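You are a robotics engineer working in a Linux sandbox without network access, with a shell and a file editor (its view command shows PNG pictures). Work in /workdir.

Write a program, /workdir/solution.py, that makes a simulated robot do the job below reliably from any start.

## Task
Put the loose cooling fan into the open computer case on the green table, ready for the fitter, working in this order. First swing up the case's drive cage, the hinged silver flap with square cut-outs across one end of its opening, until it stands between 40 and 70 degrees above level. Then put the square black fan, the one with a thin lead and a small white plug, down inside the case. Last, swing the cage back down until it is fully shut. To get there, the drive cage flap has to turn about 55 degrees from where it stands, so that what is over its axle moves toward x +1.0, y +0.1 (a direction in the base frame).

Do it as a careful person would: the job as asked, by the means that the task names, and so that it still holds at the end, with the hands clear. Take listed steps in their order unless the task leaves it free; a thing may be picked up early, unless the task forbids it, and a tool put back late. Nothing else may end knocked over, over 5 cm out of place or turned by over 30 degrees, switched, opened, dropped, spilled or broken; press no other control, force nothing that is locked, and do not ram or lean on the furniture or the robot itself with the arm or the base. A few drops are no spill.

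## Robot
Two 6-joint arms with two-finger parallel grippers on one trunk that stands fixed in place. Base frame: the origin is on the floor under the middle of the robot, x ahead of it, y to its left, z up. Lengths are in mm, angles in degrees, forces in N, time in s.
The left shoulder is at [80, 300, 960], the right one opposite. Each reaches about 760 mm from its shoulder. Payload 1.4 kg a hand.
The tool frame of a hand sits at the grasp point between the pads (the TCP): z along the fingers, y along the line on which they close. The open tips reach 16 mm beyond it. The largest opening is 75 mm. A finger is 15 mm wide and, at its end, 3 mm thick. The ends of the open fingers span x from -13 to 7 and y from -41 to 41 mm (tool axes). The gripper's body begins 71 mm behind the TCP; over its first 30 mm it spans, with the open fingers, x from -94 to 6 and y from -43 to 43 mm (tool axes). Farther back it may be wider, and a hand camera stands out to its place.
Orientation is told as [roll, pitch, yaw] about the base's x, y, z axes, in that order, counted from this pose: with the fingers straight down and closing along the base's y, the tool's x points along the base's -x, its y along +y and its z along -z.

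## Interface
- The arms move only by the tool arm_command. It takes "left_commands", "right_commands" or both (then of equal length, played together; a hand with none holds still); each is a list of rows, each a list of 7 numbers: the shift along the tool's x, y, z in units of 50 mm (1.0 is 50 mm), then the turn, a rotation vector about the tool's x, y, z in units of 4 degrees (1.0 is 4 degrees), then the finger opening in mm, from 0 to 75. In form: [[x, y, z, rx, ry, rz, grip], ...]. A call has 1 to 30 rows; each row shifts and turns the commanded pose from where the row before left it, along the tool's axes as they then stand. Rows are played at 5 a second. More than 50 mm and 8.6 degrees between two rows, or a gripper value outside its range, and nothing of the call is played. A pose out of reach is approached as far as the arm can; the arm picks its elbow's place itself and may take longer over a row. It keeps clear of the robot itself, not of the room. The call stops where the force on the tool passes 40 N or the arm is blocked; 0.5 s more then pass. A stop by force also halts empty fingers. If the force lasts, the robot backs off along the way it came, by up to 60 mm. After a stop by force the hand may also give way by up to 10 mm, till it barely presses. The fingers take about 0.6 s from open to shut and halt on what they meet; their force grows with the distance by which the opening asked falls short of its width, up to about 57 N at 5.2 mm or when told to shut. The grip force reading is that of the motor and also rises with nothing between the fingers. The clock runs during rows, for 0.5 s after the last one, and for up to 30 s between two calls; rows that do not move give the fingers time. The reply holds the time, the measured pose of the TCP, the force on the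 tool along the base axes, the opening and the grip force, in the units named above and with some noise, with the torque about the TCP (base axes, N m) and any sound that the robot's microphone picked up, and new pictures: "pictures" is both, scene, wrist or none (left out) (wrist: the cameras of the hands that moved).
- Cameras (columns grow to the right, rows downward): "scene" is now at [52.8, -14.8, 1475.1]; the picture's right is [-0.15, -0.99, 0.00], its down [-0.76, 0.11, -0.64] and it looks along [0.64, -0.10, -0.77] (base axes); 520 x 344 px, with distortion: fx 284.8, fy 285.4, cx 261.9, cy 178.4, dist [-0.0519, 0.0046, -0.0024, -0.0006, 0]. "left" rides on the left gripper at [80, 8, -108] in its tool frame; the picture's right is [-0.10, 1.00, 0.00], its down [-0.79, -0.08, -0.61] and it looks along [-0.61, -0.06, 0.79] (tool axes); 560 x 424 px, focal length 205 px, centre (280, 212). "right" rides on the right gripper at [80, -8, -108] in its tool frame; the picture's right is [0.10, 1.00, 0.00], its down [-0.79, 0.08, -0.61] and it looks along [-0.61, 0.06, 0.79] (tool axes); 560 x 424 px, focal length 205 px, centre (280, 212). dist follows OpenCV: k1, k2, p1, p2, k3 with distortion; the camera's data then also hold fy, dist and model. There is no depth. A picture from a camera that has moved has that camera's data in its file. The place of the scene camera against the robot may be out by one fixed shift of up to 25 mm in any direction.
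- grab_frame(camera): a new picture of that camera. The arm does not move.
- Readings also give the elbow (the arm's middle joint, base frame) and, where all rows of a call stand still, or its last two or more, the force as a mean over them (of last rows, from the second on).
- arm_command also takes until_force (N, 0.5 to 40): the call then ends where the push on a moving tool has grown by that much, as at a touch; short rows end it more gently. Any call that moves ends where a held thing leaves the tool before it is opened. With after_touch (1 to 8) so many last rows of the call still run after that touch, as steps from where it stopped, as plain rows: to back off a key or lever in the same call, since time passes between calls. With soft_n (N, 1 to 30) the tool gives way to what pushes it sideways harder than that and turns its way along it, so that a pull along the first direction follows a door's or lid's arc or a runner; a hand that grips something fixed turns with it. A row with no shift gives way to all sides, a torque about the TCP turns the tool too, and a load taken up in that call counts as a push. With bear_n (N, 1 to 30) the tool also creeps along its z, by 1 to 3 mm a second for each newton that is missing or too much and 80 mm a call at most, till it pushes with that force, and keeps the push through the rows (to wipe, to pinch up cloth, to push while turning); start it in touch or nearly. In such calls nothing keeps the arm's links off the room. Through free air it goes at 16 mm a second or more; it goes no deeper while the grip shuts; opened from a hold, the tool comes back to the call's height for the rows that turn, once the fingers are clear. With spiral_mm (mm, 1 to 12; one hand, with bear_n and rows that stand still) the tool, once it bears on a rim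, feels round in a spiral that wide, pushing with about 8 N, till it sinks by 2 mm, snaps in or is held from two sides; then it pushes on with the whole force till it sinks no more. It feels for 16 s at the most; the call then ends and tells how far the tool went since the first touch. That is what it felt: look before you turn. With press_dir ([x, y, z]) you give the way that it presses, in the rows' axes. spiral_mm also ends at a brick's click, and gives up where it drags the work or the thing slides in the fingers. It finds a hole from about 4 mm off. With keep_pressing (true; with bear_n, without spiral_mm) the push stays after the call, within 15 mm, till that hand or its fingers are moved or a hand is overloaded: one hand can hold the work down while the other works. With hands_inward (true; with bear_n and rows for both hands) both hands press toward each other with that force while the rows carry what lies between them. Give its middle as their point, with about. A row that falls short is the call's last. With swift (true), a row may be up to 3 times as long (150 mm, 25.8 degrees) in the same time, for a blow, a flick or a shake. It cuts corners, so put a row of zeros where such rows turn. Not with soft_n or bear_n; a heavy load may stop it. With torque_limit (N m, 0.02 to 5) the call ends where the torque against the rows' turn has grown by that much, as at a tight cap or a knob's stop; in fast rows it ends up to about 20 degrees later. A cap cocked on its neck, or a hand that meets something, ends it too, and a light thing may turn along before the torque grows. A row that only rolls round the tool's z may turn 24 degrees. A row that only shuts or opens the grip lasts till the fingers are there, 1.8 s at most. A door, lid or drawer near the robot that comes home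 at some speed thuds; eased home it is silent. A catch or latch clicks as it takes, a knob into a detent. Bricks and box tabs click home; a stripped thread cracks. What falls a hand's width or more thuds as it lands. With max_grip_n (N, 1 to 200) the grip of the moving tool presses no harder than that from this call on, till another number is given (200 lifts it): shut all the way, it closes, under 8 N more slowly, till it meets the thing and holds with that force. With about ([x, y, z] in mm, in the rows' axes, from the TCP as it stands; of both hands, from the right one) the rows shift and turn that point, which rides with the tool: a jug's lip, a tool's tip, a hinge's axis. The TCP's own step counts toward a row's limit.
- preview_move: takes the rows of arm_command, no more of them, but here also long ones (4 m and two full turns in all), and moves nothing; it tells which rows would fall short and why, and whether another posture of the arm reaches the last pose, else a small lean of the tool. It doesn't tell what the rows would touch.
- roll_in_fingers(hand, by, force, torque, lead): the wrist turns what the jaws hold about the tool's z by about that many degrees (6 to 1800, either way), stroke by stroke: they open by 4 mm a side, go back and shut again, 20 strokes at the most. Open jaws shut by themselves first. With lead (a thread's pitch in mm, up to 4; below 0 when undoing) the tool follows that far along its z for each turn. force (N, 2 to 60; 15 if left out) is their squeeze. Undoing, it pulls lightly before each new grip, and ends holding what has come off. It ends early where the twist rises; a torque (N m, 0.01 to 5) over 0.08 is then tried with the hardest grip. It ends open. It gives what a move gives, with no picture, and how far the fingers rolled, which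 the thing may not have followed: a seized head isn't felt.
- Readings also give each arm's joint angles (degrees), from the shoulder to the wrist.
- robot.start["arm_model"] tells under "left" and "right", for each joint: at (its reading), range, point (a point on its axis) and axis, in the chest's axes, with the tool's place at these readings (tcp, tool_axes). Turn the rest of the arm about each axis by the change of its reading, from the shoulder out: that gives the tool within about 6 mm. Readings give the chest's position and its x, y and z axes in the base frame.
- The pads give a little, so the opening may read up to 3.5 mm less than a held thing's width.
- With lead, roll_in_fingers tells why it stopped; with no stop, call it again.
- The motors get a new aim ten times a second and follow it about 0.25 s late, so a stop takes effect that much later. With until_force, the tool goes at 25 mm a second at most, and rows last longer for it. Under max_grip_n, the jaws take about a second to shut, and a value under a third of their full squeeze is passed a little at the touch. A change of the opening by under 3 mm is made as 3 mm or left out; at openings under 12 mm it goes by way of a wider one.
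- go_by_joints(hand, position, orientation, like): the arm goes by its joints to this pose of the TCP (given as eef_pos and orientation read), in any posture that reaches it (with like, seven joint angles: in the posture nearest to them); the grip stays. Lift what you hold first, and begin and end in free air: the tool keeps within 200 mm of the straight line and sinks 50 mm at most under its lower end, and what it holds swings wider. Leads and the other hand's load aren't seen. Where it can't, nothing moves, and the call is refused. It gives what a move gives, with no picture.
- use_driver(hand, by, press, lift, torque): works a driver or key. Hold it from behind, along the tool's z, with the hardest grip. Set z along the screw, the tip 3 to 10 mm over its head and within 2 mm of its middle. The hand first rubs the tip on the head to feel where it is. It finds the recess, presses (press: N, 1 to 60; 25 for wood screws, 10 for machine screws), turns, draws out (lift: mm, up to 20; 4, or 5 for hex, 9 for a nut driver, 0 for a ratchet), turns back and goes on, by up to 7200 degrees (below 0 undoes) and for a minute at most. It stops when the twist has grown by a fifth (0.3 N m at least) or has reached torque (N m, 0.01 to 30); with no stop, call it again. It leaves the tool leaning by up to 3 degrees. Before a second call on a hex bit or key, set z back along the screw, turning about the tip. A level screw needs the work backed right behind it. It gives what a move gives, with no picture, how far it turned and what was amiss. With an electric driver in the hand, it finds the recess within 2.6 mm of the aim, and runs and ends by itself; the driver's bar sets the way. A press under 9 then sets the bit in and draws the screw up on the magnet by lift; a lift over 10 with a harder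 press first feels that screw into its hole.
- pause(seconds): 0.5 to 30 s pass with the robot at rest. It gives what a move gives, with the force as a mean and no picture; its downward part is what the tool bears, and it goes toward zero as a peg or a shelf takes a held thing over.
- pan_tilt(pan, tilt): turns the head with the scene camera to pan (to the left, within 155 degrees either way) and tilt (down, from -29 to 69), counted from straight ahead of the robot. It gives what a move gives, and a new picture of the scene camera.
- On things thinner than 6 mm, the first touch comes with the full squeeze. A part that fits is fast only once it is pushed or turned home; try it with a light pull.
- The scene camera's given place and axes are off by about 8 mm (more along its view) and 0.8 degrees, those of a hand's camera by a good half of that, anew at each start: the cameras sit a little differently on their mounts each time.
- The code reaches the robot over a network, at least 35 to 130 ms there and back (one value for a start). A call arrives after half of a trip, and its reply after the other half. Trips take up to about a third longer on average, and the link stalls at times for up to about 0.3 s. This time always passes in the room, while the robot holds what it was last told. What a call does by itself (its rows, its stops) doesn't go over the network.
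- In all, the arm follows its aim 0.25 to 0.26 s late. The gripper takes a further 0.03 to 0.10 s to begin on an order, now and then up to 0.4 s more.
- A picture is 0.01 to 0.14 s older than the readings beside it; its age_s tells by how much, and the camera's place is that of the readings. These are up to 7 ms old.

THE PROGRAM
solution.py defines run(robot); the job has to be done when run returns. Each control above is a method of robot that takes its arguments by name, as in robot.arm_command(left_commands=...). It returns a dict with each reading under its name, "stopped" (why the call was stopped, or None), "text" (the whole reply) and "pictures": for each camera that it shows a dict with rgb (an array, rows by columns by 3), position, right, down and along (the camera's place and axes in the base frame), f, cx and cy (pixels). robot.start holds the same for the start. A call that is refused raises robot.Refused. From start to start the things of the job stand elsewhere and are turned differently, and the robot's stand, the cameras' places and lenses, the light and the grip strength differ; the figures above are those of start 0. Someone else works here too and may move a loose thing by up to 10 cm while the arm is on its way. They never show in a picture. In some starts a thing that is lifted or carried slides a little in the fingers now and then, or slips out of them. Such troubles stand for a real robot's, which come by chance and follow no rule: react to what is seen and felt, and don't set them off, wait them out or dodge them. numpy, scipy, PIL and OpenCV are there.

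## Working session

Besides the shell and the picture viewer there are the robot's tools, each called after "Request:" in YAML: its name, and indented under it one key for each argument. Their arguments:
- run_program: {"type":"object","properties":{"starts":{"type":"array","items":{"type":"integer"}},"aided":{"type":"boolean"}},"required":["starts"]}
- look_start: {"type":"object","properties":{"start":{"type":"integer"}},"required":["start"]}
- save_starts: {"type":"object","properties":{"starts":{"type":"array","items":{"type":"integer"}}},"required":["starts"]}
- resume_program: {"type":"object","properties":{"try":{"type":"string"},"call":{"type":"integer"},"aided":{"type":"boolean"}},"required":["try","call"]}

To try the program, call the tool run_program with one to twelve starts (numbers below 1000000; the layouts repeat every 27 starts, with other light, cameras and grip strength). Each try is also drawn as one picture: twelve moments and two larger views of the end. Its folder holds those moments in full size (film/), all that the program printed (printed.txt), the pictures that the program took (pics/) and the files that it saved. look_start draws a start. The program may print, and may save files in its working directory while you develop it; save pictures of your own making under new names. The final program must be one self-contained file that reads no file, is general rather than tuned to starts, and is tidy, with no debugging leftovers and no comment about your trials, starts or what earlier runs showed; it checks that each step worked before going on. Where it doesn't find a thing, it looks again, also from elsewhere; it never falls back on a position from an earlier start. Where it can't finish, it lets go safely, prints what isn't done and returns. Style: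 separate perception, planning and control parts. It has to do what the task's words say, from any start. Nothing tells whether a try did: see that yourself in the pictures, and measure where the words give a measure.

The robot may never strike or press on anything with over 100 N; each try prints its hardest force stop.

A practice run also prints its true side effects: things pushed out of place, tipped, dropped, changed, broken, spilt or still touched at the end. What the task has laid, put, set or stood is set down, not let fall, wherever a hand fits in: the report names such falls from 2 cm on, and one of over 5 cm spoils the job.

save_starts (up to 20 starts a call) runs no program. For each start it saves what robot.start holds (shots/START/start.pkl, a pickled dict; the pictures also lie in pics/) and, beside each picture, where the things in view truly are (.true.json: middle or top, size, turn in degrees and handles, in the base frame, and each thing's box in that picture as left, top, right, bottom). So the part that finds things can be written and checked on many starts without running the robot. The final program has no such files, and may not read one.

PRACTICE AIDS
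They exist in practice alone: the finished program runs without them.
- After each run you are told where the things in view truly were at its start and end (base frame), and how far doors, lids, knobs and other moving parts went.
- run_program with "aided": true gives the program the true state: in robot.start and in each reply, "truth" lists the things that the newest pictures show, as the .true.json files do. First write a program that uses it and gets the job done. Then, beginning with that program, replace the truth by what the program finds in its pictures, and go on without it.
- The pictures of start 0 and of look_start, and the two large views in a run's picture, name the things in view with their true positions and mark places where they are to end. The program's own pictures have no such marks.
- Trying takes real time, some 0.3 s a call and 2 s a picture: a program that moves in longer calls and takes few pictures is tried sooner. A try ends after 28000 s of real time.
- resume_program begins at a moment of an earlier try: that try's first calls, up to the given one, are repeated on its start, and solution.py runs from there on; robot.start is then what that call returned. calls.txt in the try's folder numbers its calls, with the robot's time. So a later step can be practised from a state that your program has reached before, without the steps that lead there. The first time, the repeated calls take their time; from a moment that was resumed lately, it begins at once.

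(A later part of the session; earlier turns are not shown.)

Request:
run_program:
  starts: [15]
  aided: true

```text
start 15: the program ran to its end; ended at 31 s after 25 calls; force stops 0; side effects: case fan is still touched; picture: runs/008_start15/film.png
truly, at the start (base frame, mm): drive cage flap middle [725.0, 61.0, 932.0], turned to -0.0 degrees (shut 0.0, open 95.0); case fan middle [490.0, -212.0, 792.0], turned 120.0 degrees; computer case middle [635.0, 82.0, 860.0], turned -90.0 degrees; fan rotor middle [490.0, -212.0, 794.0], turned to 0.0 degrees (shut 0.0, open 360.0); fan plug middle [520.0, -304.0, 783.0], turned -180.0 degrees; power supply fan rotor middle [469.0, 204.0, 883.0], turned to 0.0 degrees (shut 0.0, open 360.0); fan lead middle [551.0, -233.0, 781.0]; kitchen scale tare button middle [494.0, 365.0, 799.0], slid to -0.0 (shut 0.0, open 2.0); card slot cover middle [462.0, -28.0, 841.0], turned -90.0 degrees; kitchen scale middle [580.0, 420.0, 789.0], turned -90.0 degrees; pass stamp middle [730.0, -230.0, 815.0], turned -100.0 degrees; dust brush middle [727.0, -410.0, 786.0], turned -180.0 degrees; processor fan rotor middle [564.0, 61.0, 844.0], turned to -0.0 degrees (shut 0.0, open 360.0); top grey drawer cabinet drawer middle [578.0, -430.0, 537.0], slid to 0.0 (shut 0.0, open 315.0); low-profile memory module middle [637.0, 62.0, 805.0], turned -90.0 degrees; graphics card middle [742.0, -542.0, 787.0], turned -180.0 degrees
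truly, at the end (base frame, mm): drive cage flap middle [725.0, 61.0, 932.0], turned to -0.0 degrees (shut 0.0, open 95.0); case fan middle [577.0, -208.0, 1098.0], turned 91.0 degrees; computer case middle [635.0, 82.0, 860.0], turned -90.0 degrees; fan rotor middle [576.0, -208.0, 1098.0], turned to -2.9 degrees (shut 0.0, open 360.0); fan lead middle [629.0, -244.0, 1067.0]; fan plug middle [635.0, -249.0, 965.0], turned -150.0 degrees; power supply fan rotor middle [469.0, 204.0, 883.0], turned to 0.0 degrees (shut 0.0, open 360.0); kitchen scale tare button middle [494.0, 365.0, 799.0], slid to -0.0 (shut 0.0, open 2.0); kitchen scale middle [580.0, 420.0, 789.0], turned -90.0 degrees; pass stamp middle [730.0, -230.0, 815.0], turned -100.0 degrees; processor fan rotor middle [564.0, 61.0, 844.0], turned to -0.0 degrees (shut 0.0, open 360.0); card slot cover middle [462.0, -28.0, 841.0], turned -90.0 degrees; dust brush middle [727.0, -410.0, 786.0], turned -180.0 degrees; low-profile memory module middle [637.0, 62.0, 805.0], turned -90.0 degrees
truly, parts that move: drive cage flap turns from 0 (shut) to 95 (open) degrees: -0 at the start, -0 to -0 on the way, -0 at the end; fan rotor turns from 0 (shut) to 360 (open) degrees: 0 at the start, -3.2 to 0 on the way, -2.9 at the end; power supply fan rotor turns from 0 (shut) to 360 (open) degrees: 0 at the start, 0 to 0 on the way, 0 at the end; kitchen scale tare button slides from 0 (shut) to 2 (open) mm: -0 at the start, -0 to -0 on the way, -0 at the end; processor fan rotor turns from 0 (shut) to 360 (open) degrees: -0 at the start, -0 to -0 on the way, -0 at the end; top grey drawer cabinet drawer slides from 0 (shut) to 315 (open) mm: 0 at the start, 0 to 0 on the way, 0 at the end; top blue drawer cabinet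 drawer slides from 0 (shut) to 315 (open) mm: 0 at the start, 0 to 0 on the way, 0 at the end
.  0.2] F [8.1, 0.5, 3.8] w 23.8 0.1 | fan [490.0, -212.0, 792.0] 120.0 0 rotor 0.0 flap -0.0 
d-6 16.6 p [ 510.3 -243.9  819.7] err [ 0.3  0.2 -1.3] [0.  0.  0.2] F [3.9, 0.4, 5.2] w 23.8 0.1 | fan [490.0, -212.0, 792.0] 120.0 0 rotor 0.0 flap -0.0 
d-9 17.3 p [ 510.3 -243.9  819.5] err [ 0.3  0.2 -1.5] [0.  0.  0.2] F [6.6, 1.0, 6.0] w 23.8 0.1 | fan [490.0, -212.0, 792.0] 120.0 0 rotor 0.0 flap -0.0 
d-12 18.1 p [ 510.4 -243.7  819.4] err [ 0.4  0.4 -1.6] [0.  0.  0.2] F [9.5, 1.7, 6.9] w 23.8 0.0 | fan [490.0, -212.0, 792.0] 120.0 0 rotor 0.0 flap -0.0 
d-15 18.9 p [ 510.4 -243.7  819.3] err [ 0.4  0.4 -1.7] [0.  0.  0.2] F [9.4, 1.4, 8.5] w 23.8 0.0 | fan [490.0, -212.0, 792.0] 120.0 0 rotor 0.0 flap -0.0 
d-18 19.6 p [ 510.4 -243.7  819.1] err [ 0.4  0.4 -1.9] [ 0.1 -0.   0.2] F [9.5, 0.2, 10.5] w 23.8 0.0 | fan [490.0, -212.0, 792.0] 120.0 0 rotor 0.0 flap -0.0 
d-21 20.4 p [ 510.3 -243.7  818.9] err [ 0.3  0.4 -2.1] [ 0.1 -0.2  0.2] F [8.4, 0.7, 10.8] w 23.8 0.0 | fan [490.0, -212.0, 792.0] 120.0 0 rotor 0.0 flap -0.0 
shut 22.1 p [ 509.6 -242.1  818.8] err [-0.4  2.  -2.2] [-0.  -0.1  0. ] F [5.3, 1.1, 9.8] w 1.6 52.9 | fan [489.0, -209.0, 793.0] 120.0 0 rotor -3.2 flap -0.0 
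up 23.9 p [ 505.6 -243.2  847.3] err [-4.4  0.9 26.3] [-0.3  1.5  0. ] F [-1.5, 0.2, -2.1] w 1.6 53.4 | fan [485.0, -210.0, 819.0] 120.0 1 rotor -3.2 flap -0.0 
up 25.3 p [ 506.9 -242.5  898.4] err [-3.1  1.6 77.4] [-0.4  0.6  0.1] F [10.1, 1.2, 1.0] w 1.6 53.0 | fan [487.0, -210.0, 870.0] 120.0 1 rotor -3.2 flap -0.0 
high 28.7 p [ 556.8 -247.8 1105.8] err [ -3.2   2.2 -24.2] [-0.5  1.7  0.7] F [4.9, 1.8, 2.4] w 1.6 52.8 | fan [577.0, -207.0, 1098.0] 91.0 68 rotor -2.9 flap -0.0 
{'name': 'fan plug', 'centre': [666.0, -265.0, 980.0], 'size': [8.0, 5.0, 13.0], 'yaw': -153.0, 'tilt': 19, 'foot_top_z': [972.0, 987.0]} {'name': 'fan lead', 'centre': [642.0, -250.0, 1077.0], 'corners': [[664.0, -265.0, 986.0], [664.0, -265.0, 986.0], [634.0, -231.0, 1135.0], [601.0, -240.0, 1132.0]], 'top_z': 1142.0}
high 31.2 p [ 556.7 -249.2 1105.7] err [ -3.3   0.8 -24.3] [-0.5  1.7  0.6] F [3.6, 0.6, 0.6] w 1.6 52.9 | fan [577.0, -208.0, 1098.0] 91.0 68 rotor -2.9 flap -0.0 
{'name': 'fan plug', 'centre': [635.0, -249.0, 965.0], 'size': [8.0, 5.0, 13.0], 'yaw': -150.0, 'tilt': 8, 'foot_top_z': [958.0, 972.0]} {'name': 'fan lead', 'centre': [629.0, -244.0, 1067.0], 'corners': [[620.0, -256.0, 1016.0], [642.0, -239.0, 1088.0], [638.0, -231.0, 1119.0], [601.0, -242.0, 1132.0]], 'top_z': 1141.0}
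```

```bash
cd /workdir/dev; ls -la; cat mk.sh; cat p0.py p1.py
```

```text
total 13340
drwxr-xr-x 2 agent agent    4096 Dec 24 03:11 .
drwxr-xr-x 7 agent agent    4096 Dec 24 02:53 ..
-rw-r--r-- 1 agent agent 1991058 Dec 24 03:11 a.png
-rw-r--r-- 1 agent agent     919 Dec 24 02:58 avg.py
-rw-r--r-- 1 agent agent 4179997 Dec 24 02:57 b.png
-rw-r--r-- 1 agent agent    4093 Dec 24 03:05 ba.pkl
-rw-r--r-- 1 agent agent    3014 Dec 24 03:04 ba.py
-rw-r--r-- 1 agent agent    2580 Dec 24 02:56 base.py
-rw-r--r-- 1 agent agent    2744 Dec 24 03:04 casefit.py
-rw-r--r-- 1 agent agent    1096 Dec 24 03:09 dbg.py
-rw-r--r-- 1 agent agent    1187 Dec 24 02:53 e1.py
-rw-r--r-- 1 agent agent    1866 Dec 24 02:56 e2.py
-rw-r--r-- 1 agent agent    1255 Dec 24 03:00 e3.py
-rw-r--r-- 1 agent agent    1577 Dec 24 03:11 e4.py
-rw-r--r-- 1 agent agent     849 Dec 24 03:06 fanfit.py
-rw-r--r-- 1 agent agent    1295 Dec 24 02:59 fing.py
-rw-r--r-- 1 agent agent    3428 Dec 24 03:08 fingba.py
-rw-r--r-- 1 agent agent    2348 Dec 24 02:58 geo.py
-rw-r--r-- 1 agent agent     670 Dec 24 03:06 hand.py
-rw-r--r-- 1 agent agent    1869 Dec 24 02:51 kin.py
-rw-r--r-- 1 agent agent 2402040 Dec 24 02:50 m0.png
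-rw-r--r-- 1 agent agent 2474755 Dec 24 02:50 m1.png
-rw-r--r-- 1 agent agent 2454802 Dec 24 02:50 m2.png
-rwxr-xr-x 1 agent agent      55 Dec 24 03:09 mk.sh
-rw-r--r-- 1 agent agent     546 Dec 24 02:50 mont.py
-rw-r--r-- 1 agent agent    2332 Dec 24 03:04 p0.py
-rw-r--r-- 1 agent agent    2694 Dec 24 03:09 p1.py
-rw-r--r-- 1 agent agent    8830 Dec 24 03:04 p2.py
-rw-r--r-- 1 agent agent    3912 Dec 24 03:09 p4.py
-rw-r--r-- 1 agent agent    3910 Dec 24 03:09 p6.py
-rw-r--r-- 1 agent agent    1035 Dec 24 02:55 pnp1.py
-rw-r--r-- 1 agent agent    3047 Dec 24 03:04 poses.pkl
-rw-r--r-- 1 agent agent     657 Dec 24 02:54 show.py
-rw-r--r-- 1 agent agent    1621 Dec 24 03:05 sweep.py
-rw-r--r-- 1 agent agent     572 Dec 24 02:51 t1.py
-rw-r--r-- 1 agent agent     446 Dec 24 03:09 t2.py
-rw-r--r-- 1 agent agent     899 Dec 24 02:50 tab.py
-rw-r--r-- 1 agent agent     779 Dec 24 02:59 zoom.py
#!/bin/bash
cd /workdir/dev; cat "$@" > ../solution.py
"""Put the loose fan into the open computer case: lift the drive cage, set the fan down, shut the cage.

Lengths are in mm and angles in degrees. Poses are 4 x 4 matrices, in the base frame unless named otherwise.
"""
import itertools
from dataclasses import dataclass

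import cv2
import numpy as np
from scipy.spatial.transform import Rotation


# ----------------------------------------------------------------------------------------------
# Geometry
# ----------------------------------------------------------------------------------------------

def frame(position=(0, 0, 0), turn=(0, 0, 0)):
    """A pose from a position and a rotation vector."""
    pose = np.eye(4)
    pose[:3, :3] = cv2.Rodrigues(np.radians(np.array(turn, float)))[0]
    pose[:3, 3] = position
    return pose


def turn_x(angle):
    return frame(turn=(angle, 0, 0))


def turn_y(angle):
    return frame(turn=(0, angle, 0))


def turn_z(angle):
    return frame(turn=(0, 0, angle))


def inverse(pose):
    back = np.eye(4)
    back[:3, :3] = pose[:3, :3].T
    back[:3, 3] = -pose[:3, :3].T @ pose[:3, 3]
    return back


def carry(pose, points):
    """Points of the pose's own frame, told in its parent frame."""
    return np.asarray(points, float) @ pose[:3, :3].T + pose[:3, 3]


def shifted(pose, shift):
    return frame(shift) @ pose


def rotation_vector(pose):
    return np.degrees(Rotation.from_matrix(pose[:3, :3]).as_rotvec())


def gap(first, second):
    """Distance and angle between two poses."""
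    step = inverse(first) @ second
    return np.linalg.norm(step[:3, 3]), np.linalg.norm(rotation_vector(step))


def blend(first, second, share):
    step = inverse(first) @ second
    return first @ frame(step[:3, 3] * share, rotation_vector(step) * share)


def yaw_of(pose):
    return np.degrees(np.arctan2(pose[1, 0] - pose[0, 1], pose[0, 0] + pose[1, 1]))


def upright(pose):
    """The pose with its lean taken out."""
    return frame(pose[:3, 3], (0, 0, yaw_of(pose)))


def unit(vectors):
    vectors = np.asarray(vectors, float)
    return vectors / np.maximum(np.linalg.norm(vectors, axis=-1, keepdims=True), 1e-9)


def box_corners(box):
    """The corners of a box given as (x0, x1, y0, y1, z0, z1)."""
    return np.array(list(itertools.product(box[0:2], box[2:4], box[4:6])), float)


FINGERS_DOWN = turn_y(180)


# ----------------------------------------------------------------------------------------------
# Shapes of the things and of the hand
# ----------------------------------------------------------------------------------------------

def circle(x, y, z, radius, sides):
    angles = np.linspace(0, 2 * np.pi, sides + 1)
    return [(x + radius * np.cos(a), y + radius * np.sin(a), z) for a in angles]


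def rectangle(x0, x1, y0, y1, z):
    return [(x0, y0, z), (x1, y0, z), (x1, y1, z), (x0, y1, z), (x0, y0, z)]


# The case's frame lies on the table under its middle, with x toward the flap's hinge.
RIM_HEIGHT = 160
HINGE = frame((151, 0, 157))
CASE_LINES = [
    ([(-172, -163, 158), (-172, 77, 158)], 1),
    ([(-185.8, 170, 158), (-185.8, -178, 158)], 1),
    ([(20, -166.5, 158), (-166, -166.5, 158)], 1),
    ([(-180, -188, 158.6), (180, -188, 158.6)], 0),
    ([(-180, 185, 158.6), (180, 185, 158.6)], 0),
    ([(-38, 150.3, 157.3), (40, 150.3, 157.3)], 1),
    ([(-160, 78.5, 149.2), (-39.3, 78.5, 149.2), (-39.3, 148, 149.2)], 1),
    ([(41.4, 148, 154.7), (41.4, 108, 154.7)], 1),
    (circle(-71, -20.5, 70.5, 17.1, 16), 1),
]
FLAP_LINES = [
    ([(24.3, 90, 153.4), (24.3, -160, 153.4)], 1),
    (rectangle(110.1, 145.5, 33.5, 69, 154.8), -1),
    (rectangle(106.8, 145.5, -33.9, 4, 154.8), -1),
    (rectangle(67.7, 145.5, -101.3, -65.1, 154.8), -1),
    (rectangle(67.7, 145.5, -160.9, -131, 154.8), -1),
]

# The fan's frame lies under the middle of its lower face.
FAN_BOX = (-40, 40, -40, 40, 0, 25)
FAN_LINES = [(carry(turn_z(angle), [(40, -36, 25), (40, 36, 25)]), 0) for angle in range(0, 360, 90)] + [
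    (circle(0, 0, 25, 38, 32), -1),
    (circle(0, 0, 22, 15.3, 16), 0),
]


def finger_lines(opening):
    """The fingers' outline as a hand's camera sees it, in the tool frame."""
    edges = [[(6, 3, 13), (6, 6.7, -9)], [(6, 7.9, -14), (6, 21.3, -46)],
             [(-8, -0.3, 12), (-42, 1.7, -25)], [(5, 0.8, 15.8), (5, 2.4, 15.8)]]
    return [([(x, side * (opening / 2 + y), z) for x, y, z in edge], 0) for side in (1, -1) for edge in edges]


def hand_hulls(opening):
    """Convex parts of the hand that cover its camera's picture, in the tool frame."""
    finger = [(6, 0, 16), (6, 3, 16), (-8, 0, 16), (6, 25, -60), (6, 0, -60), (-70, 0, -60), (-70, 25, -60)]
    fingers = [[(x, side * (opening / 2 + y), z) for x, y, z in finger] for side in (1, -1)]
    return fingers + [box_corners((-90, 7, -45 - opening / 4, 45 + opening / 4, -140, -56))]


# ----------------------------------------------------------------------------------------------
# Perception
# ----------------------------------------------------------------------------------------------
```

```bash
cd /workdir/dev; cat p2.py
```

```text
class Wire:
    """Points on a thing's edges, each with the edge's direction and the side that is brighter."""

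    def __init__(self, points, tangents, signs):
        self.points, self.tangents, self.signs = points, tangents, signs

    @classmethod
    def from_lines(cls, lines, spacing):
        """Each line is (corners, sign); sign 1: brighter to the left of its run, -1: right, 0: either."""
        points, tangents, signs = [], [], []
        for corners, sign in lines:
            corners = np.array(corners, float)
            for start, end in zip(corners, corners[1:]):
                count = max(1, round(np.linalg.norm(end - start) / spacing))
                points += [start + (end - start) * (i + 0.5) / count for i in range(count)]
                tangents += [unit(end - start)] * count
                signs += [sign] * count
        return cls(np.array(points), np.array(tangents), np.array(signs, float))

    def moved(self, pose):
        return Wire(carry(pose, self.points), self.tangents @ pose[:3, :3].T, self.signs)

    def part(self, chosen):
        return Wire(self.points[chosen], self.tangents[chosen], self.signs[chosen])

    def __add__(self, other):
        return Wire(np.vstack([self.points, other.points]), np.vstack([self.tangents, other.tangents]),
                    np.concatenate([self.signs, other.signs]))


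class View:
    """One picture with its camera and the pixels that nothing known covers."""

    def __init__(self, picture, pose=None):
        self.rgb = np.ascontiguousarray(picture["rgb"])
        self.pose = self.stated_pose(picture) if pose is None else pose
        self.focal = np.array([picture["f"], picture.get("fy", picture["f"])])
        self.centre = np.array([picture["cx"], picture["cy"]]) - 0.5
        self.lens = np.array(picture.get("dist", np.zeros(5)), float)
        grey = self.rgb.astype(np.float32).mean(axis=2)
        self.tone = cv2.GaussianBlur(np.log(grey + 0.25 * grey.mean()), (0, 0), 0.7)
        self.free = np.zeros(grey.shape, np.uint8)
        self.free[3:-3, 3:-3] = 1

    @staticmethod
    def stated_pose(picture):
        pose = frame(picture["position"])
        axes = np.array([picture["right"], picture["down"], picture["along"]]).T
        pose[:3, :3] = Rotation.from_matrix(axes).as_matrix()
        return pose

    def pixels(self, local):
        """Where points given in the camera's frame show."""
        depth = np.maximum(local[..., 2], 1.0)
        a, b = local[..., 0] / depth, local[..., 1] / depth
        k1, k2, p1, p2, k3 = self.lens
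        r2 = np.minimum(a * a + b * b, 2.5)
        radial = 1 + r2 * (k1 + r2 * (k2 + r2 * k3))
        column = a * radial + 2 * p1 * a * b + p2 * (r2 + 2 * a * a)
        row = b * radial + 2 * p2 * a * b + p1 * (r2 + 2 * b * b)
        return np.clip(np.stack([column, row], -1) * self.focal + self.centre, -9000, 9000)

    def project(self, points):
        return self.pixels(carry(inverse(self.pose), points))

    def cover(self, points, margin=3):
        """Marks the convex outline of these points as covered."""
        hull = cv2.convexHull(np.round(self.project(points)).astype(np.int32))
        cv2.fillConvexPoly(self.free, hull, 0)
        cv2.polylines(self.free, [hull], True, 0, 2 * margin + 1)

    @staticmethod
    def sample(image, pixels, method=cv2.INTER_LINEAR):
        grid = pixels.reshape(len(pixels), -1, 2).astype(np.float32)
        return cv2.remap(image, grid, None, method).reshape(pixels.shape[:-1] + image.shape[2:])

    def shows(self, pixels):
        return self.sample(self.free, pixels, cv2.INTER_NEAREST) > 0

    def outline(self, wire, poses):
        """Pixels of the wire's points at one or many poses, and normals toward the left of each run."""
        local = inverse(self.pose) @ poses
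        axes = np.swapaxes(local[..., :3, :3], -1, -2)
        points = wire.points @ axes + local[..., None, :3, 3]
        pixels = self.pixels(points)
        along = unit(self.pixels(points + wire.tangents @ axes) - pixels)
        return pixels, np.stack([along[..., 1], -along[..., 0]], -1)


@dataclass
class Fit:
    pose: np.ndarray
    hits: float
    shown: int

    @property
    def share(self):
        return self.hits / max(self.shown, 1)


def contrast_scores(view, wire, poses, blur):
    """For each pose, how well the picture steps in brightness across the wire's edges."""
    tone = cv2.GaussianBlur(view.tone, (0, 0), blur)
    scores = []
    for batch in np.array_split(poses, len(poses) // 1000 + 1):
        pixels, normals = view.outline(wire, batch)
        left, right = pixels + 1.2 * blur * normals, pixels - 1.2 * blur * normals
        step = np.tanh((view.sample(tone, left) - view.sample(tone, right)) / 0.4)
        step = np.where(wire.signs == 0, 0.5 * np.abs(step), wire.signs * step)
        scores.append((step * (view.shows(left) & view.shows(right))).sum(axis=1))
    return np.concatenate(scores)


def find_edges(view, wire, pose, reach):
    """Seeks the picture's edge across each wire point: normals, offsets, strengths and what shows."""
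    pixels, normals = view.outline(wire, pose)
    offsets = np.arange(-reach - 1, reach + 1.1, 0.5)
    line = pixels[:, None] + offsets[:, None] * normals[:, None]
    along = normals[:, None, ::-1] * (1, -1)
    profile = sum(view.sample(view.tone, line + side * along) for side in (-1, 0, 1)) / 3
    slope = profile[:, 2:] - profile[:, :-2]
    slope = np.where(wire.signs[:, None] == 0, np.abs(slope), wire.signs[:, None] * slope)
    before, middle, after = slope[:, :-2], slope[:, 1:-1], slope[:, 2:]
    offsets = offsets[2:-2]
    peak = (middle >= before) & (middle > after) & (middle > 0.02) & view.shows(line[:, 2:-2])
    merit = peak * np.tanh(middle / 0.2) * np.exp(-(offsets / reach) ** 2)
    best = np.arange(len(pixels)), merit.argmax(axis=1)
    bend = np.minimum(before[best] - 2 * middle[best] + after[best], -1e-6)
    found = offsets[best[1]] + np.clip(0.25 * (before[best] - after[best]) / bend, -0.25, 0.25)
    shown = view.shows(pixels)
    return normals, found, shown * peak[best] * np.tanh(middle[best] / 0.08), shown


def refine(view, wire, pose, prior, reaches=(8, 6, 4, 3, 2, 2)):
    """Draws the wire onto the picture's edges, held loosely to the prior."""
    for reach in reaches:
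        normals, found, strength, _ = find_edges(view, wire, pose, reach)
        state = prior.state_of(pose)
        pixels = view.project(carry(pose, wire.points))
        nudged = [view.project(carry(prior.pose_at(state + step), wire.points)) for step in np.eye(6) * 0.01]
        rates = np.stack([((moved - pixels) * normals).sum(axis=1) for moved in nudged], axis=1) / 0.01
        change = np.zeros(6)
        for _ in range(4):
            weight = 0.5 * strength / (1 + ((found - rates @ change) / (0.4 * reach)) ** 2) ** 2
            weighted = rates.T * weight / (0.4 * reach) ** 2
            change = np.linalg.solve(weighted @ rates + np.eye(6), weighted @ found - state)
        pose = prior.pose_at(state + change)
    return judge(view, wire, pose)


def judge(view, wire, pose):
    _, found, strength, shown = find_edges(view, wire, pose, 2)
    return Fit(pose, float((strength * np.exp(-(found / 1.2) ** 2)).sum()), int(shown.sum()))


class Prior:
    """Where a thing is expected, and by how much it may be shifted and turned about a pivot frame."""

    def __init__(self, pose, pivot, shift, turn):
        self.pivot, self.rest = pivot, inverse(pivot) @ pose
        self.spread = np.concatenate([np.broadcast_to(shift, 3), np.broadcast_to(turn, 3)]).astype(float)

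    def pose_at(self, state):
        step = state * self.spread
        return self.pivot @ frame(step[:3], step[3:]) @ self.rest

    def state_of(self, pose):
        step = inverse(self.pivot) @ pose @ inverse(self.rest)
        return np.concatenate([step[:3, 3], rotation_vector(step)]) / self.spread


def search(view, wire, prior, blurs=(6, 4, 2.5), count=4000, kept=12):
    """The best fit within the prior: many poses are scored, the good ones varied, the best refined."""
    chance = np.random.default_rng(0)
    sparse = wire.part(slice(None, None, max(1, len(wire.points) // 120)))
    states, spread = np.zeros((1, 6)), 1.0
    for blur in blurs:
        varied = np.repeat(states, count // len(states), axis=0)
        states = np.vstack([states, varied + spread * chance.normal(size=varied.shape)])
        scores = contrast_scores(view, sparse, np.array([prior.pose_at(s) for s in states]), blur)
        states = states[np.argsort(0.15 * (states ** 2).sum(axis=1) - scores)[:4 * kept]]
        spread *= 0.4
    fits = [refine(view, wire, prior.pose_at(state), prior) for state in states[:kept]]
    best = max(fits, key=lambda fit: fit.hits)
    return refine(view, wire, best.pose, prior, (3, 2, 2))
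```

```bash
cd /workdir/dev; cat p4.py p6.py dbg.py e4.py
```

```text
def tool_pose(position, heading, tilt, roll):
    """A tool pose whose fingers lean from straight down by tilt toward the heading."""
    return frame(position, (0, 0, heading)) @ turn_y(-tilt) @ FINGERS_DOWN @ turn_z(roll)


class Kinematics:
    """An arm as heading, three link pitches in its plane, and the tool's side lean and roll."""

    def __init__(self, start, side):
        model = start["arm_model"][side]
        chest = frame(start["chest position"])
        chest[:3, :3] = np.array(start["chest axes"]).T
        points, axes = carry(chest, model["point"]), np.array(model["axis"]) @ chest[:3, :3].T
        tool = chest @ frame(model["tcp"])
        tool[:3, :3] = chest[:3, :3] @ np.array(model["tool_axes"]).T
        wrist = points[5] + axes[5] * ((points[6] - points[5]) @ axes[5])
        self.wrist_in_tool = carry(inverse(tool), wrist)
        self.root = np.array([*points[0][:2], points[1][2]])
        self.lengths = np.linalg.norm(np.diff([self.root, *points[[1, 3, 4]], wrist], axis=0), axis=1)
        used = [0, 1, 3, 4, 5, 6]
        limits = np.array(model["range"])[used] - np.array(model["at"])[used, None]
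        limits[0] = np.sort(limits[0] * np.sign(axes[0][2]))
        self.limits = limits + self.joints(tool[None])[0][:, None]

    def joints(self, poses):
        """Joint angles for tool poses; a pose beyond the stretched arm gives an elbow angle below zero."""
        wrist = poses[:, :3, :3] @ self.wrist_in_tool + poses[:, :3, 3] - self.root
        heading = np.arctan2(wrist[:, 1], wrist[:, 0])
        ahead = np.stack([np.cos(heading), np.sin(heading), 0 * heading], axis=1)
        left = np.cross((0, 0, 1), ahead)
        fingers = poses[:, :3, 2]
        pitch = np.pi - np.arctan2((fingers * ahead).sum(axis=1), -fingers[:, 2])
        lean = np.arcsin(np.clip((fingers * left).sum(axis=1), -1, 1))
        below = ahead * np.cos(pitch)[:, None] - np.outer(np.sin(pitch), (0, 0, 1))
        roll = np.arctan2(-(below * poses[:, :3, 1]).sum(axis=1), (below * poses[:, :3, 0]).sum(axis=1))
        offset, upper, fore, hand = self.lengths
        out = np.hypot(wrist[:, 0], wrist[:, 1]) - offset - hand * np.sin(pitch)
        up = wrist[:, 2] - hand * np.cos(pitch)
        cosine = (out ** 2 + up ** 2 - upper ** 2 - fore ** 2) / (2 * upper * fore)
        bend = np.arccos(np.clip(cosine, -1, 1))
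        shoulder = np.arctan2(out, up) - np.arctan2(fore * np.sin(bend), upper + fore * np.cos(bend))
        elbow = bend - np.sqrt(2 * np.maximum(cosine - 1, 0))
        return np.degrees(np.stack([heading, shoulder, elbow, pitch - shoulder - bend, lean, roll], axis=1))

    def links(self, joints):
        """Elbow, end of the forearm and wrist for rows of joint angles."""
        angles = np.radians(joints)
        pitches = np.hstack([np.full((len(joints), 1), np.pi / 2), np.cumsum(angles[:, 1:4], axis=1)])
        out = np.cumsum(self.lengths * np.sin(pitches), axis=1)
        up = np.cumsum(self.lengths * np.cos(pitches), axis=1)
        points = np.stack([out * np.cos(angles[:, :1]), out * np.sin(angles[:, :1]), up], axis=-1)
        return self.root + points[:, 1:]

    def pose(self, joints):
        wrist = self.links(joints[None])[0, -1]
        turned = turn_z(joints[0]) @ turn_y(joints[1:4].sum()) @ turn_x(-joints[4]) @ turn_z(joints[5])
        return frame(wrist) @ turned @ frame(-self.wrist_in_tool)

    def slack(self, joints):
        """Degrees left to the nearest joint limit."""
        return np.minimum(joints - self.limits[:, 0], self.limits[:, 1] - joints).min(axis=1)

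    def sweep(self, start, goal):
        """Tool poses on the way from one pose to another with all joints moving evenly."""
        first, last = self.joints(np.array([start, goal]))
        count = int(np.abs(last - first).max() / 6) + 1
        return [self.pose(first + (last - first) * i / count) for i in range(1, count)] + [goal]


# ----------------------------------------------------------------------------------------------
# Control
# ----------------------------------------------------------------------------------------------

class Hand:
    """Moves one hand by absolute poses and keeps its latest readings."""

    def __init__(self, robot, side):
        self.robot, self.side = robot, side
        self.arm = Kinematics(robot.start, side)
        self.read(robot.start)
        self.aim, self.grip = self.pose, 75.0
        self.mount = inverse(self.pose) @ View.stated_pose(robot.start["pictures"][side])
        self.mount_error = np.eye(4)

    def read(self, reply):
        self.reply = reply
        angles = reply[self.side + "_orientation"]
        self.pose = frame(reply[self.side + "_eef_pos"]) @ turn_z(angles[2]) @ turn_y(angles[1])
        self.pose = self.pose @ turn_x(angles[0]) @ FINGERS_DOWN
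        self.opening = reply[self.side + "_gripper_width"]

    def play(self, rows, **options):
        """Plays rows in as many calls as needed; false if the robot stopped them."""
        for first in range(0, len(rows), 30):
            commands = {self.side + "_commands": [[float(x) for x in row] for row in rows[first:first + 30]]}
            self.read(self.robot.arm_command(**commands, **options))
            if self.reply["stopped"]:
                self.aim = self.pose
                return False
        return True

    def move(self, way, stride=40, grip=None, **options):
        """Leads the commanded pose through the poses of the way, stride mm a row at the most."""
        self.grip = self.grip if grip is None else grip
        rows = []
        for goal in way:
            start = self.aim
            distance, angle = gap(start, goal)
            count = int(max(distance / stride, angle / min(8, 0.4 * stride))) + 1
            for i in range(count):
                pose = blend(start, goal, (i + 1) / count)
                step = inverse(self.aim) @ pose
                rows.append([*step[:3, 3] / 50, *rotation_vector(step) / 4, self.grip])
                self.aim = pose
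        return self.play(rows, **options)

    def wait(self, rows=1, grip=None, **options):
        self.grip = self.grip if grip is None else grip
        return self.play([[0] * 6 + [self.grip]] * rows, **options)

    def toward(self, goal, share=1.0):
        """The command that should bring the tool to the goal if it keeps trailing as it does now."""
        return goal @ blend(np.eye(4), inverse(self.pose) @ self.aim, share)

    def settle(self, goal, within=1.5, tries=4, stride=15):
        """Corrects the command until the readings are at the goal."""
        for _ in range(tries):
            distance, angle = gap(self.pose, goal)
            if distance < within and angle < within:
                return True
            if not self.move([self.toward(goal)], stride):
                return False
        return gap(self.pose, goal)[0] < 3 * within

    def look(self):
        """A view from the hand's camera, with the hand's own parts masked."""
        self.wait(pictures="wrist")
        picture = self.reply["pictures"][self.side]
        view = View(picture, self.pose @ self.mount)
        for hull in hand_hulls(self.opening):
            view.cover(carry(self.pose, hull))
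        return view

    def calibrate(self):
        """Finds how the camera sits on the hand from the outline of the open fingers."""
        self.wait(pictures="wrist")
        view = View(self.reply["pictures"][self.side], self.mount)
        wire = Wire.from_lines(finger_lines(self.opening), 2)
        fit = search(view, wire, Prior(np.eye(4), self.mount, (4, 4, 6), 0.4), blurs=(4, 2.5, 1.5), kept=8)
        if fit.share > 0.65:
            self.mount = inverse(fit.pose) @ self.mount
        print('calib', self.side, fit.share, np.round(fit.pose[:3, 3], 1))
        return fit.share > 0.65


import pickle
np.set_printoptions(suppress=True, linewidth=200)
def tr(rep): return {t['name']: t for t in rep.get('truth', [])}
def keep(name, x): pickle.dump(x, open(name + '.pkl', 'wb'))
def st(h, tag='', goal=None):
    T = tr(h.reply); g = h.aim if goal is None else goal
    f = T.get('case fan', {})
    print(tag, h.reply['clock'], 'p', h.pose[:3, 3].round(1), 'err', (h.pose[:3, 3] - g[:3, 3]).round(1), rotation_vector(h.pose @ inverse(g)).round(1), 'F', h.reply[h.side + '_force'], 'w', h.opening, h.reply[h.side + '_grip_force'],
          '| fan', f.get('centre'), f.get('yaw'), f.get('tilt'), 'rotor', T.get('fan rotor', {}).get('now'), 'flap', T.get('drive cage flap', {}).get('now'), h.reply['stopped'] or '')
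def true_fan(T): f = T['case fan']; return frame((*f['centre'][:2], f['foot_top_z'][1] - 25), (0, 0, f['yaw']))
def true_case(T): f = T['computer case']; return frame((*f['centre'][:2], 780), (0, 0, f['yaw'] + 90))
def go(h, goal, **k):
    assert h.arm.slack(h.arm.joints(goal[None]))[0] > 0, h.arm.joints(goal[None])
    return h.move(h.arm.sweep(h.aim, goal), **k)
def run(robot):
    R = Hand(robot, 'right'); fan = true_fan(tr(robot.start)); FW = Wire.from_lines(FAN_LINES, 3)
    R.calibrate()
    R.move([shifted(R.pose, (0, 0, 40))])
    best = None
    for k in range(4):
        for roll in (0, 180):
            G = turn_z(90 * k) @ frame((0, -39, 25)) @ FINGERS_DOWN @ turn_z(roll) @ frame((0, 0, -16))
            j = R.arm.joints((fan @ G)[None]); c = abs(j[0, 5]) + (fan @ G)[1, 3]
            if best is None or c < best[0]: best = c, G
    G = best[1]
    go(R, shifted(fan @ G, (0, 0, 70)), grip=75)
    for hgt in (70, 25):
        R.settle(shifted(fan @ G, (0, 0, hgt))); v = R.look(); pr = Prior(fan, frame(v.pose[:3, 3]), 12, 2.5); ft = search(v, FW, pr)
        print('fit', ft.hits, ft.shown, (pr.state_of(ft.pose) * pr.spread).round(1)); fan = ft.pose
    R.wait(3, grip=24)
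    R.settle(shifted(fan @ G, (0, 0, 6))); st(R, 'above', shifted(fan @ G, (0, 0, 6)))
    for d in range(3, -22, -3):
        g = shifted(fan @ G, (0, 0, d)); R.move([shifted(R.aim, (0, 0, -3))], pictures='wrist'); st(R, f'd{d}', fan @ G)
    R.wait(5, grip=0, pictures='wrist'); st(R, 'shut', fan @ G)
    R.move([shifted(R.aim, (0, 0, 60))], stride=10, pictures='both'); st(R, 'up', fan @ G)
    R.move([shifted(R.aim, (0, 0, 60))], stride=20, pictures='both'); st(R, 'up', fan @ G)
    go(R, tool_pose((560, -250, 1130), 0, 70, 0), pictures='both'); st(R, 'high'); print(tr(R.reply).get('fan plug'), tr(R.reply).get('fan lead'))
    R.wait(10, pictures='both'); st(R, 'high'); print(tr(R.reply).get('fan plug'), tr(R.reply).get('fan lead'))
```

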